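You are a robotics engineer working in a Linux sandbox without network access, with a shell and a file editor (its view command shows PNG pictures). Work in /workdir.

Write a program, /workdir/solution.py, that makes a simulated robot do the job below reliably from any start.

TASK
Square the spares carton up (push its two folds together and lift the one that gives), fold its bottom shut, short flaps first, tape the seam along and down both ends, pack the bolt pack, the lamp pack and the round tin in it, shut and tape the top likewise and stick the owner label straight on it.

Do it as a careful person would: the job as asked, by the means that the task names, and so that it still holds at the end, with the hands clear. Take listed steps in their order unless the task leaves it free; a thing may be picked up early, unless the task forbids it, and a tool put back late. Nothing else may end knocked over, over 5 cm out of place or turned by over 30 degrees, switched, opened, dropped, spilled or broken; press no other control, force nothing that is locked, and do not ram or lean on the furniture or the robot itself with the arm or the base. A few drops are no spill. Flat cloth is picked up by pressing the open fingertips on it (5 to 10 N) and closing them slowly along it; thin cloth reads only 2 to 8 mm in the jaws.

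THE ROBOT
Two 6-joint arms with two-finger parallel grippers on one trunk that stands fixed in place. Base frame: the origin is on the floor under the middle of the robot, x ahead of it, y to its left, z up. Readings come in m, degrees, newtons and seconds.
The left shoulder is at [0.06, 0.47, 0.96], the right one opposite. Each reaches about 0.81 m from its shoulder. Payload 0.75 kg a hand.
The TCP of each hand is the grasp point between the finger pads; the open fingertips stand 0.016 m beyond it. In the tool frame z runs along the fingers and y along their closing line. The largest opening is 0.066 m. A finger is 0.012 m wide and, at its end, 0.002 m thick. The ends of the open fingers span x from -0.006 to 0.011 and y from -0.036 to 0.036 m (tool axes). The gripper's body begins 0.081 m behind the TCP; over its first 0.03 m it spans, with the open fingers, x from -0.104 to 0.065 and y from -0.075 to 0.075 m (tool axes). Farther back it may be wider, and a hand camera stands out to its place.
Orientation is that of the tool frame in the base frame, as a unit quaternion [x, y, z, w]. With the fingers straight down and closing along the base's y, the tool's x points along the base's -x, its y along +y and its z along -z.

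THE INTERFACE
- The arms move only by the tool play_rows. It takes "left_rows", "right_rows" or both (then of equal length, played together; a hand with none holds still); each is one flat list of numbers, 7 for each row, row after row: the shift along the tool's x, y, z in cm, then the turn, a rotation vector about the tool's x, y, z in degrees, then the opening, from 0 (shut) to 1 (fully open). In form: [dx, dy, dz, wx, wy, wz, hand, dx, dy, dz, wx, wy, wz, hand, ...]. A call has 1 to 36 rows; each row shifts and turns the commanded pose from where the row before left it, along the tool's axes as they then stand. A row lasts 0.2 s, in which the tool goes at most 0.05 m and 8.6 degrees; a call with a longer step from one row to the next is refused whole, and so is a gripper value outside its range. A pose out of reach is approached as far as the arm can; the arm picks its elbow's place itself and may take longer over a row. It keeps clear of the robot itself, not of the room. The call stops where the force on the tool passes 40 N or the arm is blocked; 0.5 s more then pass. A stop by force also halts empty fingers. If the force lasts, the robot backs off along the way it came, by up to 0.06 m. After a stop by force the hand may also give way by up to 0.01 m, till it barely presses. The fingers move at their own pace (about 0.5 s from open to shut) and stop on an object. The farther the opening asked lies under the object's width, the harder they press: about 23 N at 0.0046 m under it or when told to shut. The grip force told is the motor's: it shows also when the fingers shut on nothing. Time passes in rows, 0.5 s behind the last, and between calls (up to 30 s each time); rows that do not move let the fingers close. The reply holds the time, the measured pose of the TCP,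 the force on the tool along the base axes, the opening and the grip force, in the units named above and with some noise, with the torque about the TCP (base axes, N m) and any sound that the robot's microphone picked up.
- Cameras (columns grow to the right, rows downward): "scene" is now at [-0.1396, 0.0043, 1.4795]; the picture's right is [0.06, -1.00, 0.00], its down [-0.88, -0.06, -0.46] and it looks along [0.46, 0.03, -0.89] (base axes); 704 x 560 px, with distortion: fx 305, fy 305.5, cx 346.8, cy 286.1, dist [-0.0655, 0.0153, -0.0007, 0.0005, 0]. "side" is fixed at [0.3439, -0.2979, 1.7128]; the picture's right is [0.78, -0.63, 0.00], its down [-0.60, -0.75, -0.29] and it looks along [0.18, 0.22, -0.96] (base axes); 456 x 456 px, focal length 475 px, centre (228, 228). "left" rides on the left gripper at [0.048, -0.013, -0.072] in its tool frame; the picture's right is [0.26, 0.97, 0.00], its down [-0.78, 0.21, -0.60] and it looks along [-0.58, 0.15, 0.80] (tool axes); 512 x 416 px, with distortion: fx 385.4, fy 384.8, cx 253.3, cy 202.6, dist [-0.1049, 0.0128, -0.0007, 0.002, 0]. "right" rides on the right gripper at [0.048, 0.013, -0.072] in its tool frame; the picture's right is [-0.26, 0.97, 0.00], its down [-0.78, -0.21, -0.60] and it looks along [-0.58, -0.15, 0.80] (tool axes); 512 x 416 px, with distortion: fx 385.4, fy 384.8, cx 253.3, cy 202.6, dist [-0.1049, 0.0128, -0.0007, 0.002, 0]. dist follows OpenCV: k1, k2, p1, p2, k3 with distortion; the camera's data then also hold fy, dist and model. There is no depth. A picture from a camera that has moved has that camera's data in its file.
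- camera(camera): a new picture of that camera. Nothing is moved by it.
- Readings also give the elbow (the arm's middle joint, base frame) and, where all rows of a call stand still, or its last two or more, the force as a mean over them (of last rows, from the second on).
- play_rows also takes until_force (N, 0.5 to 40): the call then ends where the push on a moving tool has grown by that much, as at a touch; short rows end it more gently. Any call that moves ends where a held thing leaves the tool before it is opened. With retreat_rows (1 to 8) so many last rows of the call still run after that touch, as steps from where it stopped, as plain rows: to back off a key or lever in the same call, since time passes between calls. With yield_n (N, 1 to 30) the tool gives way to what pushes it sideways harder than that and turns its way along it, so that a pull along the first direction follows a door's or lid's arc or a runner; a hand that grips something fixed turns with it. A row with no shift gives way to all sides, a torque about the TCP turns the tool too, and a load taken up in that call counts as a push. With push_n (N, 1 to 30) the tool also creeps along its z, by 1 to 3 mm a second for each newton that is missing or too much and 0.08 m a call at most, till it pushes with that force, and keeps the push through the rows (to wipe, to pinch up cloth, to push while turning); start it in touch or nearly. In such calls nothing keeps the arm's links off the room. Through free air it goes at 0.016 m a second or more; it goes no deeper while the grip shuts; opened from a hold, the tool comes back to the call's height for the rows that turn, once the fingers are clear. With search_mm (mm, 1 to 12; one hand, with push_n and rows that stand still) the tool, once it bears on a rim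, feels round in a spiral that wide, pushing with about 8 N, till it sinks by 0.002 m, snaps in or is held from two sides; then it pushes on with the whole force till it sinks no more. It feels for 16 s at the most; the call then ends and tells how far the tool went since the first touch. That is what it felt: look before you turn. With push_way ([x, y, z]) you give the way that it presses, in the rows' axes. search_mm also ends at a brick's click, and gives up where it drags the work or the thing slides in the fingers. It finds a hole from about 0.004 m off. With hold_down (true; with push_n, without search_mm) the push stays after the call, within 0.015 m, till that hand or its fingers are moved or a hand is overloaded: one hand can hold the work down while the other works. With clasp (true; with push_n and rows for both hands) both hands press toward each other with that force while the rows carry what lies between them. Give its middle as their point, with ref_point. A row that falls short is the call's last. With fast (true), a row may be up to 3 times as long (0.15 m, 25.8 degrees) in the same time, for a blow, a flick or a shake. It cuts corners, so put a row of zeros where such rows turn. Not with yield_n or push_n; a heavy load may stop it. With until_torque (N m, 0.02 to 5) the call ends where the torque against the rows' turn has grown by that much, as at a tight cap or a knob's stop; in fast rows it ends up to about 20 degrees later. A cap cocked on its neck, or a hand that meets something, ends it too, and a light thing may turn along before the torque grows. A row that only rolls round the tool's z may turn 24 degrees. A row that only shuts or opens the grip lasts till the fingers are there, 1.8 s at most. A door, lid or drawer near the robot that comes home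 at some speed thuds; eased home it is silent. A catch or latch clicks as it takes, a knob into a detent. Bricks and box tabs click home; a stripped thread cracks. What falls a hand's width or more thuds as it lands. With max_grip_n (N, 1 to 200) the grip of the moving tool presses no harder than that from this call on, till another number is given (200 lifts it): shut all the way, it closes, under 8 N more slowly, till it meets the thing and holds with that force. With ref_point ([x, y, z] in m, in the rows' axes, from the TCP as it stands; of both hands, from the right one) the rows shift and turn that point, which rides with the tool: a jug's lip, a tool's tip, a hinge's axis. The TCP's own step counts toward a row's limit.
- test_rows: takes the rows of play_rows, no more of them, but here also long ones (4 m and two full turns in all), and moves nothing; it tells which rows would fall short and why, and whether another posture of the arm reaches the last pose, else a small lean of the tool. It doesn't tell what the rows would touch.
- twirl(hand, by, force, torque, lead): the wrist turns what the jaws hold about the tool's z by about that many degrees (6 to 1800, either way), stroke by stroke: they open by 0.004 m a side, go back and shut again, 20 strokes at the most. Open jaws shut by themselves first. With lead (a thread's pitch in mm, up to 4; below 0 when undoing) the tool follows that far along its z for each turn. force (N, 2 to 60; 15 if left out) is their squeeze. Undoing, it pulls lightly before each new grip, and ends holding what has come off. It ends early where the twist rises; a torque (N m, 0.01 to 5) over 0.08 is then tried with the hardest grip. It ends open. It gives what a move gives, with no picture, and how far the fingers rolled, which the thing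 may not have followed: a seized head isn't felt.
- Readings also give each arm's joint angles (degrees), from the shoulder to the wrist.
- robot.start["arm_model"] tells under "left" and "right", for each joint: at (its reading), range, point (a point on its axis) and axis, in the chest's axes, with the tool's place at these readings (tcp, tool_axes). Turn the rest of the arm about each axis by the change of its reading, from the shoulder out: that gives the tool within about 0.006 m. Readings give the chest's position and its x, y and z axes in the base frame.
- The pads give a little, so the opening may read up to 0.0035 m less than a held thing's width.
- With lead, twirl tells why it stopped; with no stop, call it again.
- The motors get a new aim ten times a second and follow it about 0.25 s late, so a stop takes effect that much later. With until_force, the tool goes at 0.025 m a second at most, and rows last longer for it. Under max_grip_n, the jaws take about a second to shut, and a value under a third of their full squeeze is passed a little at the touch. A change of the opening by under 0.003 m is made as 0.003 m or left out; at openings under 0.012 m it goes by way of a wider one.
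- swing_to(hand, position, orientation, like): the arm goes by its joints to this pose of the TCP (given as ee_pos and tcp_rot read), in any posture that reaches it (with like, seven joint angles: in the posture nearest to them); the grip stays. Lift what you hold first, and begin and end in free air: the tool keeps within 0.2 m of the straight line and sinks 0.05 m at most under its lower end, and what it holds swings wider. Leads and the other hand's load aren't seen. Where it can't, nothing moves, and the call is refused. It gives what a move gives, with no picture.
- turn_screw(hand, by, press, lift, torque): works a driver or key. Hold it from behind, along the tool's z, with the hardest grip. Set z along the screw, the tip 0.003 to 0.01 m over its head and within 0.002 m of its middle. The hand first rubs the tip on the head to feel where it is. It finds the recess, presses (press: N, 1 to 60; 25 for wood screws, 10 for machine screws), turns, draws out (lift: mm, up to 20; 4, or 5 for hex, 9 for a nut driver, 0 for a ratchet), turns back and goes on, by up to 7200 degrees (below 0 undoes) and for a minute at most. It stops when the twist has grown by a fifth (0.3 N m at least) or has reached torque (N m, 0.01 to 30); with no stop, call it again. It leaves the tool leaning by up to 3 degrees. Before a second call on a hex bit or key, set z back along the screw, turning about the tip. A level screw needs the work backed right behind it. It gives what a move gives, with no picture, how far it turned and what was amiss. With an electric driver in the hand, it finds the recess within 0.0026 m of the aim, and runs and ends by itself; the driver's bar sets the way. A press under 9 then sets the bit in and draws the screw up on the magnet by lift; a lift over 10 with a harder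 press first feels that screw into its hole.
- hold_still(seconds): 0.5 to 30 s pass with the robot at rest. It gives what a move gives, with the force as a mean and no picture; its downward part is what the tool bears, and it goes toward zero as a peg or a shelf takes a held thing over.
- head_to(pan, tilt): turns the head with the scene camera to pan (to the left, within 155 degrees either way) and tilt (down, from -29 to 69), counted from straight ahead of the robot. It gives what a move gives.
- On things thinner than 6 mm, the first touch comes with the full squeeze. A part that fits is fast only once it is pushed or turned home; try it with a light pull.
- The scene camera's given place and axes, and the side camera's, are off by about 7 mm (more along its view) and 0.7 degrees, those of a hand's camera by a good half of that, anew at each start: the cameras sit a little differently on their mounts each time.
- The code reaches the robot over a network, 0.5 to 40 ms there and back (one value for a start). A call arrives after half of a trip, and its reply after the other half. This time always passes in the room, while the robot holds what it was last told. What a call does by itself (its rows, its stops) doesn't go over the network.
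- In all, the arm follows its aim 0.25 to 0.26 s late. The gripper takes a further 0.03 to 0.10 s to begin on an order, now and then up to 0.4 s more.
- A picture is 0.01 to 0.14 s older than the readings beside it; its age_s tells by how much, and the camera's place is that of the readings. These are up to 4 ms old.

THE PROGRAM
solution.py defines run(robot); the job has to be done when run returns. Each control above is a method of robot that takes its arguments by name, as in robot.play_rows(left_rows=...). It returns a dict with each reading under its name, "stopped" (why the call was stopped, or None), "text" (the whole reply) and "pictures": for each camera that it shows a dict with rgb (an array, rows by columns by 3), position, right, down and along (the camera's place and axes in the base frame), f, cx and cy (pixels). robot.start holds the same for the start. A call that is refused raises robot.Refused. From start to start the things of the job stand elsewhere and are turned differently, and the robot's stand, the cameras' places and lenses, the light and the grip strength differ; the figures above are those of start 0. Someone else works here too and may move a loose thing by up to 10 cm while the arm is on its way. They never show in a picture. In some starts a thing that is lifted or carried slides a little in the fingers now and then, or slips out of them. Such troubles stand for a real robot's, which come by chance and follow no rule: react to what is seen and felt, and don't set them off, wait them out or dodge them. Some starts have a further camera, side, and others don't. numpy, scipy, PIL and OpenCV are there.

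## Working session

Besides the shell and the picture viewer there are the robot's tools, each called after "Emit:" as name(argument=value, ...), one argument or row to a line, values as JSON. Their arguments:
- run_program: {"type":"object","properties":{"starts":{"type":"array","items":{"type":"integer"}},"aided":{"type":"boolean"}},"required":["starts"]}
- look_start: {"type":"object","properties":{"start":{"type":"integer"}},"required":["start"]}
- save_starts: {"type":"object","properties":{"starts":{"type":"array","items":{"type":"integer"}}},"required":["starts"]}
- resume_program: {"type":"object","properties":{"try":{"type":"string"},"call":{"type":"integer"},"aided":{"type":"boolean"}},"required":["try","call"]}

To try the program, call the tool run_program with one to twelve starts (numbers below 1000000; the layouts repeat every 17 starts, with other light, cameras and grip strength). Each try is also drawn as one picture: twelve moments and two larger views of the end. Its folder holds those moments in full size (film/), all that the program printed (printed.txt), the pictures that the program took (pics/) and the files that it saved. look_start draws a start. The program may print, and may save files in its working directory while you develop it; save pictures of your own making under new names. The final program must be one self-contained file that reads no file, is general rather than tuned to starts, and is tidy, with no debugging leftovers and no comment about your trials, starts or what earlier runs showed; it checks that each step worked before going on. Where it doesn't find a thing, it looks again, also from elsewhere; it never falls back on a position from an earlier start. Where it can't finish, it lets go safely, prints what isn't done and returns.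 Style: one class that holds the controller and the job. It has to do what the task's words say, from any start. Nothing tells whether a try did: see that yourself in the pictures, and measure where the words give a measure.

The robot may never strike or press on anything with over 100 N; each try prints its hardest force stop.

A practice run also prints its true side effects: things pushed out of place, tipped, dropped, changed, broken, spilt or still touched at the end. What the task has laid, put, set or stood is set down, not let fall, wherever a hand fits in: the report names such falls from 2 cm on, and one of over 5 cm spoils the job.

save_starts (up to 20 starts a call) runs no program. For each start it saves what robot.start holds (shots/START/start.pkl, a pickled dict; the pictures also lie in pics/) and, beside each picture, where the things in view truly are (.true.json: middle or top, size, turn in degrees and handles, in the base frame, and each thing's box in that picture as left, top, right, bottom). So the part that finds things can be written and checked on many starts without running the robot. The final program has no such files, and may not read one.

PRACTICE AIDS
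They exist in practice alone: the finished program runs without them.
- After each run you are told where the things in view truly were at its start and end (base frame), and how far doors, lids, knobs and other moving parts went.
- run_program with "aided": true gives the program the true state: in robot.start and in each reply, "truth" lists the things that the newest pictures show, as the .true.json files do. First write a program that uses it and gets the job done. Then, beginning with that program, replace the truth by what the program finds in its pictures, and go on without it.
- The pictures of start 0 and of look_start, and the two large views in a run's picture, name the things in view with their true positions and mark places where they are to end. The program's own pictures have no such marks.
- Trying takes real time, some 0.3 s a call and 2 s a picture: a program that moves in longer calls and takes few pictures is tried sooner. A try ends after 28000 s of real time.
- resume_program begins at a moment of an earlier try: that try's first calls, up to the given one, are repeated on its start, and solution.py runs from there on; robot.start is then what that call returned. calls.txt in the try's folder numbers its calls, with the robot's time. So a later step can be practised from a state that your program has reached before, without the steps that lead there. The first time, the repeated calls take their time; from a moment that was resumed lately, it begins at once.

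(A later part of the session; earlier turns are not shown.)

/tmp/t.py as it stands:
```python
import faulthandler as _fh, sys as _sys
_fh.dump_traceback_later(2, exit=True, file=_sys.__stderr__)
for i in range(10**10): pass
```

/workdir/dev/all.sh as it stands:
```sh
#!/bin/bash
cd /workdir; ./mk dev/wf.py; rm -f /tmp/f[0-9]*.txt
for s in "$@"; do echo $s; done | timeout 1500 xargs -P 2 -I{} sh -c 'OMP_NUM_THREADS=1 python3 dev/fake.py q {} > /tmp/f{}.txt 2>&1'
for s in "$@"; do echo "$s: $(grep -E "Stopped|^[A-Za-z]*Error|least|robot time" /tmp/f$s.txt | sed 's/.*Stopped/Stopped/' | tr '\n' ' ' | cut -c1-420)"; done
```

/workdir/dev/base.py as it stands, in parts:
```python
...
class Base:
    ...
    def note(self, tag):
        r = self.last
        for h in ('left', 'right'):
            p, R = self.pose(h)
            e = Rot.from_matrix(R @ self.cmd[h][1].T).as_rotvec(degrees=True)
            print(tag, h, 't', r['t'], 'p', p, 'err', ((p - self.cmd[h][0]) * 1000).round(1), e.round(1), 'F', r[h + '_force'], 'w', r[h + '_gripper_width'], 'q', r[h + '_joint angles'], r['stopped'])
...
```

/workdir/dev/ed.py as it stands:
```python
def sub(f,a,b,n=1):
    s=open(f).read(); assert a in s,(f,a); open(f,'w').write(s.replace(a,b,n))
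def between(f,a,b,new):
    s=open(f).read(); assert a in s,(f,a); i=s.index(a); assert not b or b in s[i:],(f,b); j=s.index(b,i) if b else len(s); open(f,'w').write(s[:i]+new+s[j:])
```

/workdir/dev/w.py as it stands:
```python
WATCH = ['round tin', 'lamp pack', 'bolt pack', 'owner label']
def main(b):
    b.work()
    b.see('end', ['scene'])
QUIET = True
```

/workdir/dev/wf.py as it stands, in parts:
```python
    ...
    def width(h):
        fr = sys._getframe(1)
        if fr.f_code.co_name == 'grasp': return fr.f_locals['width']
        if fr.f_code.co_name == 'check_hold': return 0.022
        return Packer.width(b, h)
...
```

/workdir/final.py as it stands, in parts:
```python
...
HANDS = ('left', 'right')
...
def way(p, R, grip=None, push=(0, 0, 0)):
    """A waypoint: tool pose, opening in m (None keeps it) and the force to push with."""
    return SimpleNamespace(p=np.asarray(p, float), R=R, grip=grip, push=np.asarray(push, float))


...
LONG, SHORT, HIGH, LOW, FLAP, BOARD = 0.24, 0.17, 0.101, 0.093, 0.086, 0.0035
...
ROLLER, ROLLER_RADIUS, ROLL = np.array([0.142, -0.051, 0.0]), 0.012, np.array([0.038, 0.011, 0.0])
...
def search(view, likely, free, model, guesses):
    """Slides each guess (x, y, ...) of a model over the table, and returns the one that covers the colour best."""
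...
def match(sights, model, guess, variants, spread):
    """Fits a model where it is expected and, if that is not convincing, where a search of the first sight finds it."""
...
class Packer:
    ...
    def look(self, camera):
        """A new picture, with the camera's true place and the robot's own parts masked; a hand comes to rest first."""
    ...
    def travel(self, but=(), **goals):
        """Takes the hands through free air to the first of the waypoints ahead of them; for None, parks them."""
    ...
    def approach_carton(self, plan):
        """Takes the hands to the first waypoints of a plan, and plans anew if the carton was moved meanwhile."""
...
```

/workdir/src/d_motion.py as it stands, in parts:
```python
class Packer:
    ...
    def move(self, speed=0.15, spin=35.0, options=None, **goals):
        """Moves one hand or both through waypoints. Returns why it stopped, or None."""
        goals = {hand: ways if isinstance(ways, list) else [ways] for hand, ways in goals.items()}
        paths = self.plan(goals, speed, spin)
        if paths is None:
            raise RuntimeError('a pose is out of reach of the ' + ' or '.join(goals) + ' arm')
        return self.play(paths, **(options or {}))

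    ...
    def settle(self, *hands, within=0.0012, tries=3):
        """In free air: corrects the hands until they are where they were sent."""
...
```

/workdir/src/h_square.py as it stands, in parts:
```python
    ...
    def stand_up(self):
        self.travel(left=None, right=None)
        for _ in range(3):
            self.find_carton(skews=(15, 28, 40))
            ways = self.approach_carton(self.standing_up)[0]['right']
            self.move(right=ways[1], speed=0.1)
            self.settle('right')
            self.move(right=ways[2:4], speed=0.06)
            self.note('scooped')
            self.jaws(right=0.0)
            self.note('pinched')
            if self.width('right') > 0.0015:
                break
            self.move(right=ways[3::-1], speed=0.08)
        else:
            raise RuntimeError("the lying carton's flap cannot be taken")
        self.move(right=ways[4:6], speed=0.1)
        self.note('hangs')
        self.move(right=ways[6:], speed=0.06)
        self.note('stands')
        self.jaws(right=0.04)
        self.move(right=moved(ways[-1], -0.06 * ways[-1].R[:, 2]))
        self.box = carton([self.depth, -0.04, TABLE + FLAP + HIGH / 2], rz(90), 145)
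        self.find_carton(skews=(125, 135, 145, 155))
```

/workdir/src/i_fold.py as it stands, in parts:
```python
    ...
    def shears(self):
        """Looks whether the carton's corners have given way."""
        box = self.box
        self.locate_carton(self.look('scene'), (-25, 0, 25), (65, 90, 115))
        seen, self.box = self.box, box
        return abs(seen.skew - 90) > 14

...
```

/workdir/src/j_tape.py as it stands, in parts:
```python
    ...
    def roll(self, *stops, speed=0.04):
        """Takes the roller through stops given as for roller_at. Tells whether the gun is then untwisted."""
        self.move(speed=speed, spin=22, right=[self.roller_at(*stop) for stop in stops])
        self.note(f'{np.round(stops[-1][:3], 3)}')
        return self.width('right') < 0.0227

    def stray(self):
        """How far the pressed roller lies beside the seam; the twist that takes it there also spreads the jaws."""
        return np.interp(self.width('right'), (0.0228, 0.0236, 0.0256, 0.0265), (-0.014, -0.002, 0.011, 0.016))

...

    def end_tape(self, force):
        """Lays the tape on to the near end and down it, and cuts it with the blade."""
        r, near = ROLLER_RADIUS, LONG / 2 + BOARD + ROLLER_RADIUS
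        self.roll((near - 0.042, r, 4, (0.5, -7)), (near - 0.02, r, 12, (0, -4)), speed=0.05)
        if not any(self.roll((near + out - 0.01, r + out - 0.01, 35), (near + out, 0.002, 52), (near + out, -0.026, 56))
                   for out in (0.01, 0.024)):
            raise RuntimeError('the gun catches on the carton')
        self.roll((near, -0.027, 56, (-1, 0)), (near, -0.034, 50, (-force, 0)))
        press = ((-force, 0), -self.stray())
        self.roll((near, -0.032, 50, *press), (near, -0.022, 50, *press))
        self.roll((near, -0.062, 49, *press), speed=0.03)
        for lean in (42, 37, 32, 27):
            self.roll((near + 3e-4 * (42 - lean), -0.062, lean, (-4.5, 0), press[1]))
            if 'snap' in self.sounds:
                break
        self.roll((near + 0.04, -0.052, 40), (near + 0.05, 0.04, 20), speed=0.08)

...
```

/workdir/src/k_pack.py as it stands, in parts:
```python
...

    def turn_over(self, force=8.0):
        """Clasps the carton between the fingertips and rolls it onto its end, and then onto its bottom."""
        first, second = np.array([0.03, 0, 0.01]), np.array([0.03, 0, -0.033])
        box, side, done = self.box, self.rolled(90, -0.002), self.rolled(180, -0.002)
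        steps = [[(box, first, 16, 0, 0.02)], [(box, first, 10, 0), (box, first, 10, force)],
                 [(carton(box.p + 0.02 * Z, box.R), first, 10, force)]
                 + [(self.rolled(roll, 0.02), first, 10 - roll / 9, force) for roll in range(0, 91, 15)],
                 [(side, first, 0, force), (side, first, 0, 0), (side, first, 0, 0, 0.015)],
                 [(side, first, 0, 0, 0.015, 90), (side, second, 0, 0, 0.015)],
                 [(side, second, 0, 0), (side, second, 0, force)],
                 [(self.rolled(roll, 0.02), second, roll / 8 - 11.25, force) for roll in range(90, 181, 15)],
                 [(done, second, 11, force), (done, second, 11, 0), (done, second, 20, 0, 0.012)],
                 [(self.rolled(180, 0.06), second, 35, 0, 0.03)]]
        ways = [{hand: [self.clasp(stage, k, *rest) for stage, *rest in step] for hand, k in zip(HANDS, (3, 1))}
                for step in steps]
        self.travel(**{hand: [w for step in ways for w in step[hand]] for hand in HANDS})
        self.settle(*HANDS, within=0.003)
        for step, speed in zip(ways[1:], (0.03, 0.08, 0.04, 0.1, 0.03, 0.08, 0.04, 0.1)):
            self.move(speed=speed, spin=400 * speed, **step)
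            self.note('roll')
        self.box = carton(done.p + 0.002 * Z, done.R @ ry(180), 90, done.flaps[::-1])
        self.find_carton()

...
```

```bash
cd /workdir && cat > /tmp/e.py <<'E'
exec(open('dev/ed.py').read())
between('src/j_tape.py', "    def end_tape(self, force):", "        self.roll((near, -0.032, 50, *press)", '''    def end_tape(self, force):
        """Lays the tape on to the near end and down it, and cuts it with the blade.

        The push on that end takes the roller aside, so it is set on beside the seam the other way."""
        r, near, across = ROLLER_RADIUS, LONG / 2 + BOARD + ROLLER_RADIUS, -0.007
        self.roll((near - 0.042, r, 4, (0.5, -7)), (near - 0.02, r, 12, (0, -4)), speed=0.05)
        if not any(self.roll((near + out - 0.01, r + out - 0.01, 35), (near + out, 0.002, 52),
                             (near + out, -0.026, 56, (0, 0), across)) for out in (0.01, 0.024)):
            raise RuntimeError('the gun catches on the carton')
        self.roll((near, -0.027, 56, (-1, 0), across), (near, -0.034, 50, (-force, 0), across))
        press = ((-force, 0), across - self.stray())
''')
between('src/h_square.py', "            if self.width('right') > 0.0015:\n                break", "        self.move(right=ways[6:], speed=0.06)", '''            if self.width('right') < 0.0015:
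                self.move(right=ways[3::-1], speed=0.08)
                continue
            self.move(right=ways[4:6], speed=0.1)
            self.note('hangs')
            if self.width('right') > 0.0008:
                break
            self.travel(right=None)
        else:
            raise RuntimeError("the lying carton's flap cannot be taken")
''')
sub('src/k_pack.py', '''    def turn_over(self, force=8.0):
        """Clasps the carton between the fingertips and rolls it onto its end, and then onto its bottom."""
''', '''    def rolling(self, force=8.0):
        """The waypoints that clasp the carton and roll it onto its end and onto its bottom: all, and step by step."""
''')
between('src/k_pack.py', "        self.travel(**{hand: [w for step in ways", "        self.settle(*HANDS, within=0.003)", '''        return {hand: [w for step in ways for w in step[hand]] for hand in HANDS}, ways, done

    def turn_over(self):
        _, ways, done = self.approach_carton(self.rolling)
''')
E
python3 /tmp/e.py; sed -n '/def stand_up/,$p' src/h_square.py; sed -n '/def rolling/,/def taking/p' src/k_pack.py | tail -16; grep -h "hangs" runs/09*/printed.txt runs/08*/printed.txt | grep -o "R\[[^|]*" | grep -o "w[0-9]*" | sort | uniq -c
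```

```text
    def stand_up(self):
        self.travel(left=None, right=None)
        for _ in range(3):
            self.find_carton(skews=(15, 28, 40))
            ways = self.approach_carton(self.standing_up)[0]['right']
            self.move(right=ways[1], speed=0.1)
            self.settle('right')
            self.move(right=ways[2:4], speed=0.06)
            self.note('scooped')
            self.jaws(right=0.0)
            self.note('pinched')
            if self.width('right') < 0.0015:
                self.move(right=ways[3::-1], speed=0.08)
                continue
            self.move(right=ways[4:6], speed=0.1)
            self.note('hangs')
            if self.width('right') > 0.0008:
                break
            self.travel(right=None)
        else:
            raise RuntimeError("the lying carton's flap cannot be taken")
        self.move(right=ways[6:], speed=0.06)
        self.note('stands')
        self.jaws(right=0.04)
        self.move(right=moved(ways[-1], -0.06 * ways[-1].R[:, 2]))
        self.box = carton([self.depth, -0.04, TABLE + FLAP + HIGH / 2], rz(90), 145)
        self.find_carton(skews=(125, 135, 145, 155))
                 [(done, second, 11, force), (done, second, 11, 0), (done, second, 20, 0, 0.012)],
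                 [(self.rolled(180, 0.06), second, 35, 0, 0.03)]]
        ways = [{hand: [self.clasp(stage, k, *rest) for stage, *rest in step] for hand, k in zip(HANDS, (3, 1))}
                for step in steps]
        return {hand: [w for step in ways for w in step[hand]] for hand in HANDS}, ways, done

    def turn_over(self):
        _, ways, done = self.approach_carton(self.rolling)
        self.settle(*HANDS, within=0.003)
        for step, speed in zip(ways[1:], (0.03, 0.08, 0.04, 0.1, 0.03, 0.08, 0.04, 0.1)):
            self.move(speed=speed, spin=400 * speed, **step)
            self.note('roll')
        self.box = carton(done.p + 0.002 * Z, done.R @ ry(180), 90, done.flaps[::-1])
        self.find_carton()

    def taking(self, hand, name, grip):
     23 w2
     22 w3
```

```bash
cd /workdir && timeout 500 dev/all.sh 0 | cut -c1-200; ./mk dev/w.py
```

```text
0: robot time 599 cpu 44 least [(122, -0.009), (123, -0.042), (124, -0.036), (125, 0.005), (126, 0.008), (127, 0.005), (128, -0.002), (129, -0.007), (130, -0.011), (131, -0.015), (132, -0.011), (297, 
```

Emit:
run_program(
  starts=[239,240,241,242,243,244,245,246],
  aided=true,
)

```text
start 239: the program ran to its end; ended at 919 s after 489 calls; force stops 0; side effects: none; picture: runs/097_start239/film.png
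truly, at the start (base frame, m): spares carton middle [0.445, 0.05, 0.722], turned -90.0 degrees; bolt pack middle [0.424, 0.384, 0.737], turned -80.0 degrees; spares carton inside top [0.4, 0.05, 0.808], turned -90.0 degrees; lamp pack middle [0.333, -0.32, 0.74], turned -93.0 degrees; round tin middle [0.318, 0.305, 0.735], turned -167.0 degrees; owner label middle [0.485, 0.265, 0.795], turned -90.0 degrees; label feeder middle [0.511, 0.265, 0.757], turned -90.0 degrees; spares carton back bottom flap middle [0.351, -0.12, 0.732], turned to 0.0 degrees (shut 90.0, open 0.0); spares carton front bottom flap middle [0.351, 0.05, 0.722], turned to 0.0 degrees (shut 90.0, open 0.0); spares carton left bottom flap middle [0.355, 0.085, 0.729], turned to 0.0 degrees (shut 90.0, open 0.0); spares carton back wall middle [0.445, -0.12, 0.732], turned to 178.0 degrees (shut 90.0, open 0.0); spares carton left wall middle [0.445, 0.085, 0.729], turned to 2.0 degrees (shut 90.0, open 0.0); spares carton left top flap middle [0.535, 0.085, 0.729], turned to 0.0 degrees (shut 90.0, open 0.0); spares carton back top flap middle [0.539, -0.12, 0.732], turned to 0.0 degrees (shut 90.0, open 0.0); spares carton front top flap middle [0.539, 0.05, 0.722], turned to 0.0 degrees (shut 90.0, open 0.0)
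truly, at the end (base frame, m): spares carton middle [0.387, -0.127, 0.772], turned 156.0 degrees; bolt pack middle [0.408, -0.007, 0.744], turned 69.0 degrees; spares carton inside top [0.422, -0.048, 0.728], turned 156.0 degrees; lamp pack middle [0.464, -0.039, 0.747], turned -112.0 degrees; round tin middle [0.504, -0.079, 0.743], turned 112.0 degrees; owner label middle [0.405, -0.087, 0.825], turned -114.0 degrees; red tape gun middle [0.499, -0.393, 0.749], turned -4.0 degrees; label feeder middle [0.511, 0.265, 0.757], turned -90.0 degrees
truly, parts that move: spares carton back bottom flap turns from 90 (shut) to 0 (open) degrees: 0 at the start, -18.8 to 90.3 on the way, 90 at the end; spares carton front bottom flap turns from 90 (shut) to 0 (open) degrees: 0 at the start, -0.3 to 90.4 on the way, 90 at the end; spares carton left bottom flap turns from 90 (shut) to 0 (open) degrees: 0 at the start, -0.5 to 168.6 on the way, 89.7 at the end; spares carton back wall turns from 90 (shut) to 0 (open) degrees: 178 at the start, 83 to 178 on the way, 91.9 at the end; spares carton left wall turns from 90 (shut) to 0 (open) degrees: 2 at the start, 2 to 97 on the way, 88.1 at the end; spares carton left top flap turns from 90 (shut) to 0 (open) degrees: 0 at the start, -2 to 126.1 on the way, 90 at the end; spares carton back top flap turns from 90 (shut) to 0 (open) degrees: 0 at the start, -2.2 to 90.4 on the way, 90.2 at the end; spares carton front top flap turns from 90 (shut) to 0 (open) degrees: 0 at the start, -1.4 to 90.3 on the way, 90.3 at the end

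start 240: the program ran to its end; ended at 767 s after 424 calls; force stops 0; side effects: none; picture: runs/097_start240/film.png
truly, at the start (base frame, m): spares carton middle [0.495, 0.05, 0.722], turned -90.0 degrees; bolt pack middle [0.512, 0.404, 0.737], turned 94.0 degrees; spares carton inside top [0.45, 0.05, 0.808], turned -90.0 degrees; lamp pack middle [0.359, -0.394, 0.74], turned -92.0 degrees; round tin middle [0.366, 0.248, 0.735], turned -16.0 degrees; owner label middle [0.535, 0.265, 0.795], turned -90.0 degrees; spares carton back bottom flap middle [0.401, -0.12, 0.732], turned to 0.0 degrees (shut 90.0, open 0.0); spares carton right bottom flap middle [0.405, -0.155, 0.725], turned to -0.0 degrees (shut 90.0, open 0.0); spares carton back wall middle [0.495, -0.12, 0.732], turned to 178.0 degrees (shut 90.0, open 0.0); spares carton front bottom flap middle [0.401, 0.05, 0.722], turned to 0.0 degrees (shut 90.0, open 0.0); spares carton right wall middle [0.495, -0.155, 0.725], turned to 2.0 degrees (shut 90.0, open 0.0); label feeder middle [0.561, 0.265, 0.757], turned -90.0 degrees; spares carton left bottom flap middle [0.405, 0.085, 0.729], turned to 0.0 degrees (shut 90.0, open 0.0); spares carton left wall middle [0.495, 0.085, 0.729], turned to 2.0 degrees (shut 90.0, open 0.0); spares carton back top flap middle [0.589, -0.12, 0.732], turned to 0.0 degrees (shut 90.0, open 0.0); spares carton right top flap middle [0.585, -0.155, 0.725], turned to -0.0 degrees (shut 90.0, open 0.0)
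truly, at the end (base frame, m): spares carton middle [0.374, -0.128, 0.772], turned 156.0 degrees; bolt pack middle [0.403, -0.006, 0.743], turned -115.0 degrees; spares carton inside top [0.409, -0.049, 0.728], turned 156.0 degrees; lamp pack middle [0.458, -0.039, 0.747], turned 65.0 degrees; round tin middle [0.492, -0.084, 0.743], turned 20.0 degrees; owner label middle [0.395, -0.084, 0.825], turned -114.0 degrees; red tape gun middle [0.561, -0.389, 0.749], turned -7.0 degrees
truly, parts that move: spares carton back bottom flap turns from 90 (shut) to 0 (open) degrees: 0 at the start, -17.6 to 90.4 on the way, 90 at the end; spares carton right bottom flap turns from 90 (shut) to 0 (open) degrees: -0 at the start, -0.1 to 125.3 on the way, 89.7 at the end; spares carton back wall turns from 90 (shut) to 0 (open) degrees: 178 at the start, 83.9 to 178 on the way, 89.2 at the end; spares carton front bottom flap turns from 90 (shut) to 0 (open) degrees: 0 at the start, 0 to 90.3 on the way, 90 at the end; spares carton right wall turns from 90 (shut) to 0 (open) degrees: 2 at the start, 2 to 96.1 on the way, 90.8 at the end; spares carton left bottom flap turns from 90 (shut) to 0 (open) degrees: 0 at the start, -0.5 to 168.5 on the way, 89.7 at the end; spares carton left wall turns from 90 (shut) to 0 (open) degrees: 2 at the start, 2 to 96.1 on the way, 90.8 at the end; spares carton back top flap turns from 90 (shut) to 0 (open) degrees: 0 at the start, -1 to 90.4 on the way, 90.2 at the end

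start 241: the program ran to its end; ended at 809 s after 463 calls; force stops 0; side effects: none; picture: runs/097_start241/film.png
truly, at the start (base frame, m): spares carton middle [0.495, 0.05, 0.722], turned -90.0 degrees; bolt pack middle [0.435, 0.268, 0.737], turned -21.0 degrees; spares carton inside top [0.45, 0.05, 0.808], turned -90.0 degrees; lamp pack middle [0.35, -0.357, 0.74], turned -79.0 degrees; round tin middle [0.387, 0.455, 0.735], turned 65.0 degrees; owner label middle [0.535, 0.265, 0.795], turned -90.0 degrees; label feeder middle [0.561, 0.265, 0.757], turned -90.0 degrees; spares carton back bottom flap middle [0.401, -0.12, 0.732], turned to 0.0 degrees (shut 90.0, open 0.0); spares carton left bottom flap middle [0.405, 0.085, 0.729], turned to 0.0 degrees (shut 90.0, open 0.0); spares carton right bottom flap middle [0.405, -0.155, 0.725], turned to -0.0 degrees (shut 90.0, open 0.0); spares carton front bottom flap middle [0.401, 0.05, 0.722], turned to 0.0 degrees (shut 90.0, open 0.0); spares carton left wall middle [0.495, 0.085, 0.729], turned to 2.0 degrees (shut 90.0, open 0.0); spares carton back wall middle [0.495, -0.12, 0.732], turned to 178.0 degrees (shut 90.0, open 0.0); spares carton right wall middle [0.495, -0.155, 0.725], turned to 2.0 degrees (shut 90.0, open 0.0); spares carton left top flap middle [0.585, 0.085, 0.729], turned to 0.0 degrees (shut 90.0, open 0.0); spares carton front top flap middle [0.589, 0.05, 0.722], turned to 0.0 degrees (shut 90.0, open 0.0)
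truly, at the end (base frame, m): spares carton middle [0.38, -0.132, 0.772], turned 154.0 degrees; bolt pack middle [0.413, -0.015, 0.743], turned 56.0 degrees; spares carton inside top [0.418, -0.054, 0.728], turned 154.0 degrees; lamp pack middle [0.466, -0.043, 0.747], turned 66.0 degrees; round tin middle [0.5, -0.09, 0.743], turned 72.0 degrees; owner label middle [0.397, -0.083, 0.825], turned -115.0 degrees; red tape gun middle [0.559, -0.388, 0.749], turned -6.0 degrees
truly, parts that move: spares carton back bottom flap turns from 90 (shut) to 0 (open) degrees: 0 at the start, -18.8 to 90.3 on the way, 90 at the end; spares carton left bottom flap turns from 90 (shut) to 0 (open) degrees: 0 at the start, -0.8 to 171.2 on the way, 89.7 at the end; spares carton right bottom flap turns from 90 (shut) to 0 (open) degrees: -0 at the start, -0.4 to 128.4 on the way, 89.7 at the end; spares carton front bottom flap turns from 90 (shut) to 0 (open) degrees: 0 at the start, -0.4 to 90.4 on the way, 90 at the end; spares carton left wall turns from 90 (shut) to 0 (open) degrees: 2 at the start, 2 to 96.2 on the way, 87.7 at the end; spares carton back wall turns from 90 (shut) to 0 (open) degrees: 178 at the start, 83.8 to 178 on the way, 92.3 at the end; spares carton right wall turns from 90 (shut) to 0 (open) degrees: 2 at the start, 2 to 96.2 on the way, 87.7 at the end; spares carton left top flap turns from 90 (shut) to 0 (open) degrees: 0 at the start, -2 to 126.1 on the way, 90 at the end

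start 242: the program ran to its end; ended at 769 s after 443 calls; force stops 0; side effects: none; picture: runs/097_start242/film.png
truly, at the start (base frame, m): spares carton middle [0.472, 0.027, 0.722], turned -96.0 degrees; bolt pack middle [0.464, 0.27, 0.737], turned -111.0 degrees; spares carton inside top [0.428, 0.032, 0.808], turned -96.0 degrees; lamp pack middle [0.375, -0.337, 0.74], turned -84.0 degrees; round tin middle [0.466, 0.425, 0.735], turned -114.0 degrees; owner label middle [0.61, 0.249, 0.795], turned -96.0 degrees; spares carton back bottom flap middle [0.361, -0.132, 0.732], turned to 0.0 degrees (shut 90.0, open 0.0); spares carton back wall middle [0.454, -0.142, 0.732], turned to 178.0 degrees (shut 90.0, open 0.0); spares carton front bottom flap middle [0.379, 0.037, 0.722], turned to 0.0 degrees (shut 90.0, open 0.0); spares carton left bottom flap middle [0.387, 0.072, 0.729], turned to 0.0 degrees (shut 90.0, open 0.0); spares carton left wall middle [0.476, 0.062, 0.729], turned to 2.0 degrees (shut 90.0, open 0.0); spares carton back top flap middle [0.547, -0.152, 0.732], turned to 0.0 degrees (shut 90.0, open 0.0); spares carton front top flap middle [0.566, 0.017, 0.722], turned to 0.0 degrees (shut 90.0, open 0.0); label feeder middle [0.635, 0.247, 0.757], turned -96.0 degrees; spares carton left top flap middle [0.565, 0.052, 0.729], turned to 0.0 degrees (shut 90.0, open 0.0); red tape gun middle [0.565, -0.376, 0.749], turned -3.0 degrees
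truly, at the end (base frame, m): spares carton middle [0.383, -0.128, 0.772], turned 155.0 degrees; bolt pack middle [0.416, -0.009, 0.743], turned -114.0 degrees; lamp pack middle [0.463, -0.043, 0.747], turned 68.0 degrees; round tin middle [0.501, -0.083, 0.743], turned -104.0 degrees; owner label middle [0.402, -0.086, 0.825], turned -115.0 degrees; red tape gun middle [0.559, -0.377, 0.749], turned -4.0 degrees
truly, parts that move: spares carton back bottom flap turns from 90 (shut) to 0 (open) degrees: 0 at the start, -18.1 to 90.3 on the way, 90 at the end; spares carton back wall turns from 90 (shut) to 0 (open) degrees: 178 at the start, 84.2 to 178 on the way, 92.3 at the end; spares carton front bottom flap turns from 90 (shut) to 0 (open) degrees: 0 at the start, -0.5 to 90.3 on the way, 90 at the end; spares carton left bottom flap turns from 90 (shut) to 0 (open) degrees: 0 at the start, -0.6 to 167.7 on the way, 89.7 at the end; spares carton left wall turns from 90 (shut) to 0 (open) degrees: 2 at the start, 2 to 95.8 on the way, 87.7 at the end; spares carton back top flap turns from 90 (shut) to 0 (open) degrees: 0 at the start, -1 to 90.4 on the way, 90.2 at the end; spares carton front top flap turns from 90 (shut) to 0 (open) degrees: 0 at the start, -1.6 to 90.3 on the way, 90.3 at the end; spares carton left top flap turns from 90 (shut) to 0 (open) degrees: 0 at the start, -2 to 126.1 on the way, 90 at the end

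start 243: the program ran to its end; ended at 756 s after 412 calls; force stops 0; side effects: none; picture: runs/097_start243/film.png
truly, at the start (base frame, m): spares carton middle [0.495, 0.05, 0.722], turned -90.0 degrees; bolt pack middle [0.364, 0.302, 0.737], turned -118.0 degrees; spares carton inside top [0.45, 0.05, 0.808], turned -90.0 degrees; lamp pack middle [0.383, -0.32, 0.74], turned -93.0 degrees; round tin middle [0.395, 0.417, 0.735], turned 18.0 degrees; owner label middle [0.535, 0.265, 0.795], turned -90.0 degrees; label feeder middle [0.561, 0.265, 0.757], turned -90.0 degrees; spares carton back bottom flap middle [0.401, -0.12, 0.732], turned to 0.0 degrees (shut 90.0, open 0.0); spares carton left wall middle [0.495, 0.085, 0.729], turned to 2.0 degrees (shut 90.0, open 0.0); spares carton left bottom flap middle [0.405, 0.085, 0.729], turned to 0.0 degrees (shut 90.0, open 0.0); spares carton front bottom flap middle [0.401, 0.05, 0.722], turned to 0.0 degrees (shut 90.0, open 0.0); spares carton left top flap middle [0.585, 0.085, 0.729], turned to 0.0 degrees (shut 90.0, open 0.0); spares carton back wall middle [0.495, -0.12, 0.732], turned to 178.0 degrees (shut 90.0, open 0.0); spares carton front top flap middle [0.589, 0.05, 0.722], turned to 0.0 degrees (shut 90.0, open 0.0); spares carton back top flap middle [0.589, -0.12, 0.732], turned to 0.0 degrees (shut 90.0, open 0.0)
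truly, at the end (base frame, m): spares carton middle [0.389, -0.128, 0.772], turned 155.0 degrees; bolt pack middle [0.422, -0.009, 0.743], turned -114.0 degrees; spares carton inside top [0.426, -0.05, 0.728], turned 155.0 degrees; lamp pack middle [0.476, -0.044, 0.747], turned -120.0 degrees; round tin middle [0.512, -0.082, 0.743], turned 20.0 degrees; owner label middle [0.41, -0.086, 0.825], turned -114.0 degrees; red tape gun middle [0.562, -0.389, 0.749], turned -4.0 degrees; label feeder middle [0.561, 0.265, 0.757], turned -90.0 degrees
truly, parts that move: spares carton back bottom flap turns from 90 (shut) to 0 (open) degrees: 0 at the start, -14.4 to 90.4 on the way, 90 at the end; spares carton left wall turns from 90 (shut) to 0 (open) degrees: 2 at the start, 2 to 95.9 on the way, 89.2 at the end; spares carton left bottom flap turns from 90 (shut) to 0 (open) degrees: 0 at the start, -0.2 to 172 on the way, 89.7 at the end; spares carton front bottom flap turns from 90 (shut) to 0 (open) degrees: 0 at the start, -0.5 to 90.5 on the way, 90 at the end; spares carton left top flap turns from 90 (shut) to 0 (open) degrees: 0 at the start, -2 to 126.1 on the way, 90 at the end; spares carton back wall turns from 90 (shut) to 0 (open) degrees: 178 at the start, 84.1 to 178 on the way, 90.8 at the end; spares carton front top flap turns from 90 (shut) to 0 (open) degrees: 0 at the start, -1.5 to 90.3 on the way, 90.3 at the end; spares carton back top flap turns from 90 (shut) to 0 (open) degrees: 0 at the start, -1.8 to 90.4 on the way, 90.2 at the end

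start 244: the program ran to its end; ended at 805 s after 466 calls; force stops 0; side effects: none; picture: runs/097_start244/film.png
truly, at the start (base frame, m): bolt pack middle [0.365, 0.253, 0.737], turned 127.0 degrees; spares carton inside top [0.33, 0.042, 0.808], turned -81.0 degrees; lamp pack middle [0.275, -0.311, 0.74], turned -100.0 degrees; round tin middle [0.381, 0.454, 0.735], turned 113.0 degrees; owner label middle [0.472, 0.293, 0.795], turned -91.0 degrees; spares carton back wall middle [0.4, -0.119, 0.732], turned to 178.0 degrees (shut 90.0, open 0.0); spares carton back bottom flap middle [0.307, -0.133, 0.732], turned to 0.0 degrees (shut 90.0, open 0.0); spares carton front bottom flap middle [0.281, 0.035, 0.722], turned to 0.0 degrees (shut 90.0, open 0.0); label feeder middle [0.498, 0.293, 0.757], turned -91.0 degrees; spares carton back top flap middle [0.492, -0.104, 0.732], turned to 0.0 degrees (shut 90.0, open 0.0); spares carton left bottom flap middle [0.28, 0.07, 0.729], turned to 0.0 degrees (shut 90.0, open 0.0); spares carton left wall middle [0.369, 0.084, 0.729], turned to 2.0 degrees (shut 90.0, open 0.0); spares carton front top flap middle [0.467, 0.063, 0.722], turned to 0.0 degrees (shut 90.0, open 0.0); spares carton left top flap middle [0.457, 0.098, 0.729], turned to 0.0 degrees (shut 90.0, open 0.0); leaflet middle [0.715, 0.005, 0.853], turned -84.0 degrees; red tape gun middle [0.488, -0.413, 0.749], turned 3.0 degrees
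truly, at the end (base frame, m): spares carton middle [0.387, -0.127, 0.772], turned 154.0 degrees; bolt pack middle [0.428, -0.003, 0.743], turned -114.0 degrees; spares carton inside top [0.425, -0.048, 0.728], turned 154.0 degrees; lamp pack middle [0.475, -0.038, 0.747], turned 60.0 degrees; round tin middle [0.508, -0.082, 0.743], turned 117.0 degrees; owner label middle [0.41, -0.082, 0.825], turned -115.0 degrees; red tape gun middle [0.476, -0.423, 0.749], turned -10.0 degrees; label feeder middle [0.498, 0.293, 0.757], turned -91.0 degrees
truly, parts that move: spares carton back wall turns from 90 (shut) to 0 (open) degrees: 178 at the start, 80.7 to 178 on the way, 91.4 at the end; spares carton back bottom flap turns from 90 (shut) to 0 (open) degrees: 0 at the start, -16.4 to 90.3 on the way, 90 at the end; spares carton front bottom flap turns from 90 (shut) to 0 (open) degrees: 0 at the start, -0.5 to 90.4 on the way, 90 at the end; spares carton back top flap turns from 90 (shut) to 0 (open) degrees: 0 at the start, -0.8 to 90.4 on the way, 90.2 at the end; spares carton left bottom flap turns from 90 (shut) to 0 (open) degrees: 0 at the start, -1.4 to 169.1 on the way, 89.7 at the end; spares carton left wall turns from 90 (shut) to 0 (open) degrees: 2 at the start, 2 to 99.3 on the way, 88.6 at the end; spares carton front top flap turns from 90 (shut) to 0 (open) degrees: 0 at the start, -2.4 to 90.3 on the way, 90.3 at the end; spares carton left top flap turns from 90 (shut) to 0 (open) degrees: 0 at the start, -2 to 126.1 on the way, 90 at the end

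start 245: the program ran to its end; ended at 705 s after 379 calls; force stops 0; side effects: none; picture: runs/097_start245/film.png
truly, at the start (base frame, m): spares carton middle [0.428, 0.036, 0.722], turned -93.0 degrees; bolt pack middle [0.289, 0.261, 0.737], turned 62.0 degrees; spares carton inside top [0.384, 0.038, 0.808], turned -93.0 degrees; lamp pack middle [0.297, -0.363, 0.74], turned -93.0 degrees; round tin middle [0.326, 0.375, 0.735], turned -103.0 degrees; owner label middle [0.445, 0.269, 0.795], turned -92.0 degrees; spares carton back bottom flap middle [0.326, -0.129, 0.732], turned to 0.0 degrees (shut 90.0, open 0.0); spares carton back wall middle [0.42, -0.134, 0.732], turned to 178.0 degrees (shut 90.0, open 0.0); spares carton front bottom flap middle [0.335, 0.04, 0.722], turned to 0.0 degrees (shut 90.0, open 0.0); label feeder middle [0.471, 0.269, 0.757], turned -92.0 degrees; spares carton left bottom flap middle [0.34, 0.075, 0.729], turned to 0.0 degrees (shut 90.0, open 0.0); spares carton left wall middle [0.43, 0.071, 0.729], turned to 2.0 degrees (shut 90.0, open 0.0); spares carton back top flap middle [0.514, -0.138, 0.732], turned to 0.0 degrees (shut 90.0, open 0.0); spares carton front top flap middle [0.522, 0.031, 0.722], turned to 0.0 degrees (shut 90.0, open 0.0); spares carton left top flap middle [0.52, 0.067, 0.729], turned to 0.0 degrees (shut 90.0, open 0.0); red tape gun middle [0.524, -0.362, 0.749], turned 4.0 degrees
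truly, at the end (base frame, m): spares carton middle [0.382, -0.131, 0.772], turned 154.0 degrees; bolt pack middle [0.415, -0.015, 0.743], turned 63.0 degrees; spares carton inside top [0.42, -0.053, 0.728], turned 154.0 degrees; lamp pack middle [0.469, -0.044, 0.747], turned -117.0 degrees; round tin middle [0.501, -0.091, 0.743], turned 170.0 degrees; owner label middle [0.445, 0.269, 0.795], turned -92.0 degrees; label feeder middle [0.471, 0.269, 0.757], turned -92.0 degrees
truly, parts that move: spares carton back bottom flap turns from 90 (shut) to 0 (open) degrees: 0 at the start, -21.2 to 90.3 on the way, 90 at the end; spares carton back wall turns from 90 (shut) to 0 (open) degrees: 178 at the start, 85 to 178 on the way, 92.2 at the end; spares carton front bottom flap turns from 90 (shut) to 0 (open) degrees: 0 at the start, 0 to 90.4 on the way, 90 at the end; spares carton left bottom flap turns from 90 (shut) to 0 (open) degrees: 0 at the start, -0.5 to 169.3 on the way, 89.7 at the end; spares carton left wall turns from 90 (shut) to 0 (open) degrees: 2 at the start, 2 to 95 on the way, 87.8 at the end; spares carton back top flap turns from 90 (shut) to 0 (open) degrees: 0 at the start, -1.9 to 90.4 on the way, 90.3 at the end; spares carton front top flap turns from 90 (shut) to 0 (open) degrees: 0 at the start, -1.8 to 90.3 on the way, 90.2 at the end; spares carton left top flap turns from 90 (shut) to 0 (open) degrees: 0 at the start, -1.4 to 126.1 on the way, 90 at the end

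start 246: the program ran to its end; ended at 736 s after 417 calls; force stops 0; side effects: none; picture: runs/097_start246/film.png
truly, at the start (base frame, m): spares carton middle [0.406, -0.004, 0.722], turned -95.0 degrees; bolt pack middle [0.295, 0.245, 0.737], turned 165.0 degrees; spares carton inside top [0.361, -0.001, 0.808], turned -95.0 degrees; lamp pack middle [0.328, -0.403, 0.74], turned -126.0 degrees; round tin middle [0.315, 0.393, 0.735], turned 36.0 degrees; owner label middle [0.485, 0.27, 0.795], turned -105.0 degrees; label feeder middle [0.51, 0.263, 0.757], turned -105.0 degrees; spares carton back bottom flap middle [0.299, -0.166, 0.732], turned to 0.0 degrees (shut 90.0, open 0.0); spares carton back wall middle [0.393, -0.174, 0.732], turned to 178.0 degrees (shut 90.0, open 0.0); spares carton front bottom flap middle [0.312, 0.003, 0.722], turned to 0.0 degrees (shut 90.0, open 0.0); spares carton back top flap middle [0.486, -0.181, 0.732], turned to 0.0 degrees (shut 90.0, open 0.0); spares carton left bottom flap middle [0.319, 0.038, 0.729], turned to 0.0 degrees (shut 90.0, open 0.0); spares carton left wall middle [0.409, 0.031, 0.729], turned to 2.0 degrees (shut 90.0, open 0.0); spares carton front top flap middle [0.499, -0.012, 0.722], turned to 0.0 degrees (shut 90.0, open 0.0); spares carton left top flap middle [0.498, 0.024, 0.729], turned to 0.0 degrees (shut 90.0, open 0.0); red tape gun middle [0.558, -0.37, 0.749], turned -9.0 degrees
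truly, at the end (base frame, m): spares carton middle [0.386, -0.126, 0.772], turned 156.0 degrees; bolt pack middle [0.421, -0.002, 0.743], turned 66.0 degrees; spares carton inside top [0.422, -0.047, 0.728], turned 156.0 degrees; lamp pack middle [0.472, -0.037, 0.747], turned -117.0 degrees; round tin middle [0.506, -0.08, 0.743], turned -46.0 degrees; owner label middle [0.408, -0.082, 0.825], turned -113.0 degrees; red tape gun middle [0.538, -0.368, 0.749], turned -9.0 degrees; label feeder middle [0.51, 0.263, 0.757], turned -105.0 degrees
truly, parts that move: spares carton back bottom flap turns from 90 (shut) to 0 (open) degrees: 0 at the start, -18 to 90.3 on the way, 90 at the end; spares carton back wall turns from 90 (shut) to 0 (open) degrees: 178 at the start, 84.4 to 178 on the way, 91.8 at the end; spares carton front bottom flap turns from 90 (shut) to 0 (open) degrees: 0 at the start, -1.1 to 90.4 on the way, 90 at the end; spares carton back top flap turns from 90 (shut) to 0 (open) degrees: 0 at the start, -2.2 to 90.4 on the way, 90.2 at the end; spares carton left bottom flap turns from 90 (shut) to 0 (open) degrees: 0 at the start, -0.3 to 172 on the way, 89.7 at the end; spares carton left wall turns from 90 (shut) to 0 (open) degrees: 2 at the start, 2 to 95.6 on the way, 88.2 at the end; spares carton front top flap turns from 90 (shut) to 0 (open) degrees: 0 at the start, -3 to 90.3 on the way, 90.3 at the end; spares carton left top flap turns from 90 (shut) to 0 (open) degrees: 0 at the start, -2.1 to 126.1 on the way, 90 at the end
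```

```bash
cd /workdir && python3 dev/t.py 097_start245 -26 | grep -v "^chose" | cut -c1-170; for r in runs/097_start*; do n=$(basename $r); echo "$n: $(grep -c 'gripped' $r/printed.txt) grips; $(grep -E 'stopped in row|Stopped|Traceback|out of reach' $r/printed.txt | cut -c1-70 | tr -s ' ' | tr '\n' ';' | cut -c1-230)"; done
```

```text
== 097_start245
#354 heard: rip
#354 [-0.136 -0.054 14. ] R[532 -101 973]e[2 -1 1]F[16 2 -6]w24
roller [-137 2 -56] grip [-59 -13 -2] [-1.7 12.3 1] lean 14
#355 heard: snap rip
#355 [-0.136 -0.01 17. ] R[524 -94 1015]e[2 -1 0]F[8 -3 -10]w24
roller [-139 1 -12] grip [-58 -14 -2] [-2.0 13.3 1] lean 17
#356 [-0.142 0.028 4. ] R[569 -117 1054]e[1 1 0]F[-12 -6 -8]w22
roller [-145 -9 24] grip [-61 -15 -3] [1.4 0.9 0] lean 5
gun in hand [-64. -16.8 -3.4 41.9] q 0.60
#357 in hand
roller [-145 -9 24] grip [-61 -15 -3] [-0.7 0.9 0] lean 5
#358 heard: rip
#358 [-0.102 0.012 0. ] R[544 -105 1039]e[-1 1 -4]F[10 4 4]w22
roller [-97 0 11] grip [-61 -14 -2] [-0.9 0.4 0] lean -1
#359 heard: rip rip
#359 [-0.035 0.012 0. ] R[484 -78 1038]e[0 0 -2]F[8 4 4]w22
roller [-30 1 12] grip [-61 -15 -2] [-0.8 -0.5 1] lean -2
#361 heard: rip rip rip
#361 [0.116 0.012 12. ] L[427 22 838]e[2 3 -1]F[0 3 22]w0 R[308 5 1040]e[-1 0 -2]F[4 8 -1]w22
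roller [117 1 11] grip [-60 -16 -3] [-0.4 -0.3 0] lean 11
#362 [0.146 -0.026 56. ] R[157 85 943]e[0 2 2]F[3 -10 -3]w22
roller [148 -7 -24] grip [-59 -18 -3] [-0.2 -0.6 1] lean 55
#363 heard: rip
#363 [0.136 -0.034 50. ] R[179 75 950]e[-2 2 2]F[-7 13 -8]w24
roller [135 -4 -29] grip [-60 -19 -2] [-1.3 -12.0 0] lean 50
#364 heard: rip
#364 [0.136 -0.022 50. ] R[180 75 959]e[-1 2 0]F[-6 2 -10]w24
roller [135 -1 -20] grip [-60 -19 -2] [-2.4 -12.4 2] lean 50
#365 heard: rip snap rip
#365 [0.136 -0.062 49. ] R[182 73 921]e[-2 1 -1]F[-7 4 0]w24
roller [135 2 -59] grip [-59 -18 -3] [-2.5 -12.0 2] lean 49
#366 heard: snap
#366 [0.136 -0.062 42. ] R[202 64 937]e[-1 1 1]F[-6 12 -8]w24
roller [136 -2 -60] grip [-59 -18 -3] [-1.7 -12.3 2] lean 41
#367 [0.186 0.04 20. ] R[221 50 1069]e[1 4 2]F[0 2 -9]w22
roller [198 -15 39] grip [-62 -18 -3] [2.3 -5.7 3] lean 16
#369 heard: thud / stopped in row 27 (right hand): the held thing left the tool; the commanded pose is now the measured one
Traceback (most recent call last):
part()
self.put_gun_back()
self.travel(but=('gun',) right=ways[:1:-1])
if self.play(paths) if apart else any(self.traverse(hand path) for hand path in paths.items()):
if self.play(paths) if apart else any(self.traverse(hand path) for hand path in paths.items()):
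stopped = stopped or self.play({hand: steps})
r = Packer.play(self paths **o)
self.check_hold(hand loose)
raise RuntimeError(f'the {hand} hand lost what it held')
RuntimeError: the right hand lost what it held
Stopped as the right hand lost what it held. Not done: taping the top labelling
097_start239: 9 grips;  #321 stopped in row 5 (left hand): the held thing left the tool; th; #404 stopped in row 7 (right hand): the held thing left the tool; t;
097_start240: 7 grips; 
097_start241: 7 grips;  #284 stopped in row 6 (left hand): the force on the tool changed by; #305 stopped in row 6 (left hand): the force on the tool changed by;
097_start242: 7 grips; 
097_start243: 7 grips; 
097_start244: 7 grips; 
097_start245: 7 grips;  #369 heard: thud / stopped in row 27 (right hand): the held thing l;Traceback (most recent call last):;Stopped, as the right hand lost what it held. Not done: taping the top;
097_start246: 7 grips; 
```

```bash
cd /workdir && cat > dev/near.py <<'E'
import re,glob,sys
for r in sorted(glob.glob(f'/workdir/runs/{sys.argv[1]}*')):
    L=[' '.join(l.split()) for l in open(r+'/printed.txt') if l.strip()]
    out=r[-3:]+' '; snd=''
    for i,l in enumerate(L):
        m=re.search(r'heard: (.*)',l)
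        if m: snd=''.join(w[0] for w in m[1].split(', '))
        m=re.match(r'#\d+ \[ ?0\.136 (-0.034 50|-0.062 49|-0.062 42)',l)
        if m:
            q=re.search(r'roller \[(.*?)\].*twist \[(.*?)\] lean (-?\d+).* w (\S+)',L[i+1])
            out+=f" {snd or '-':3}<{q[1].replace(',','')}|t{float(q[2].split(', ')[1]):.0f}>" if q else ' ?'
            if '42' in m[1]: out+=' ||'
        if l.startswith('#') and 'heard' not in l: snd=''
    print(out)
E
python3 dev/near.py 097
```

```text
239  r  <137 6 -36|t-13> r  <135 1 -62|t-12> s  <134 1 -64|t-13> || r  <134 4 -33|t-11> rsr<136 1 -63|t-13> rs <136 -1 -66|t-13> ||
240  r  <135 -1 -32|t-13> r  <137 -2 -63|t-14> s  <137 -4 -63|t-14> || r  <136 8 -29|t-13> rsr<136 5 -57|t-13> s  <136 4 -58|t-13> ||
241  r  <136 3 -31|t-14> r  <136 0 -60|t-14> s  <135 1 -60|t-14> || r  <134 2 -30|t-12> rsr<136 2 -59|t-13> s  <135 4 -60|t-12> ||
242  r  <135 3 -39|t-14> r  <134 -3 -66|t-14> s  <137 -4 -66|t-15> || r  <134 6 -31|t-10> -  <136 11 -64|t-12> s  <136 13 -64|t-11> ||
243  r  <136 7 -38|t-14> r  <135 -2 -67|t-15> s  <137 -3 -64|t-15> || r  <135 6 -36|t-13> rsr<136 4 -66|t-14> s  <138 1 -65|t-14> ||
244  r  <135 3 -28|t-11> r  <136 2 -61|t-12> s  <135 3 -62|t-12> || r  <135 1 -30|t-11> rsr<134 3 -62|t-11> s  <136 3 -62|t-12> ||
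245  r  <135 5 -31|t-14> r  <135 3 -61|t-14> s  <137 4 -62|t-15> || r  <135 -4 -29|t-12> rsr<135 2 -59|t-12> s  <136 -2 -60|t-12> ||
246  r  <135 4 -31|t-12> r  <135 1 -61|t-12> s  <135 0 -61|t-12> || r  <136 -2 -32|t-11> rsr<136 2 -61|t-12> -  <135 2 -63|t-11> ||
```

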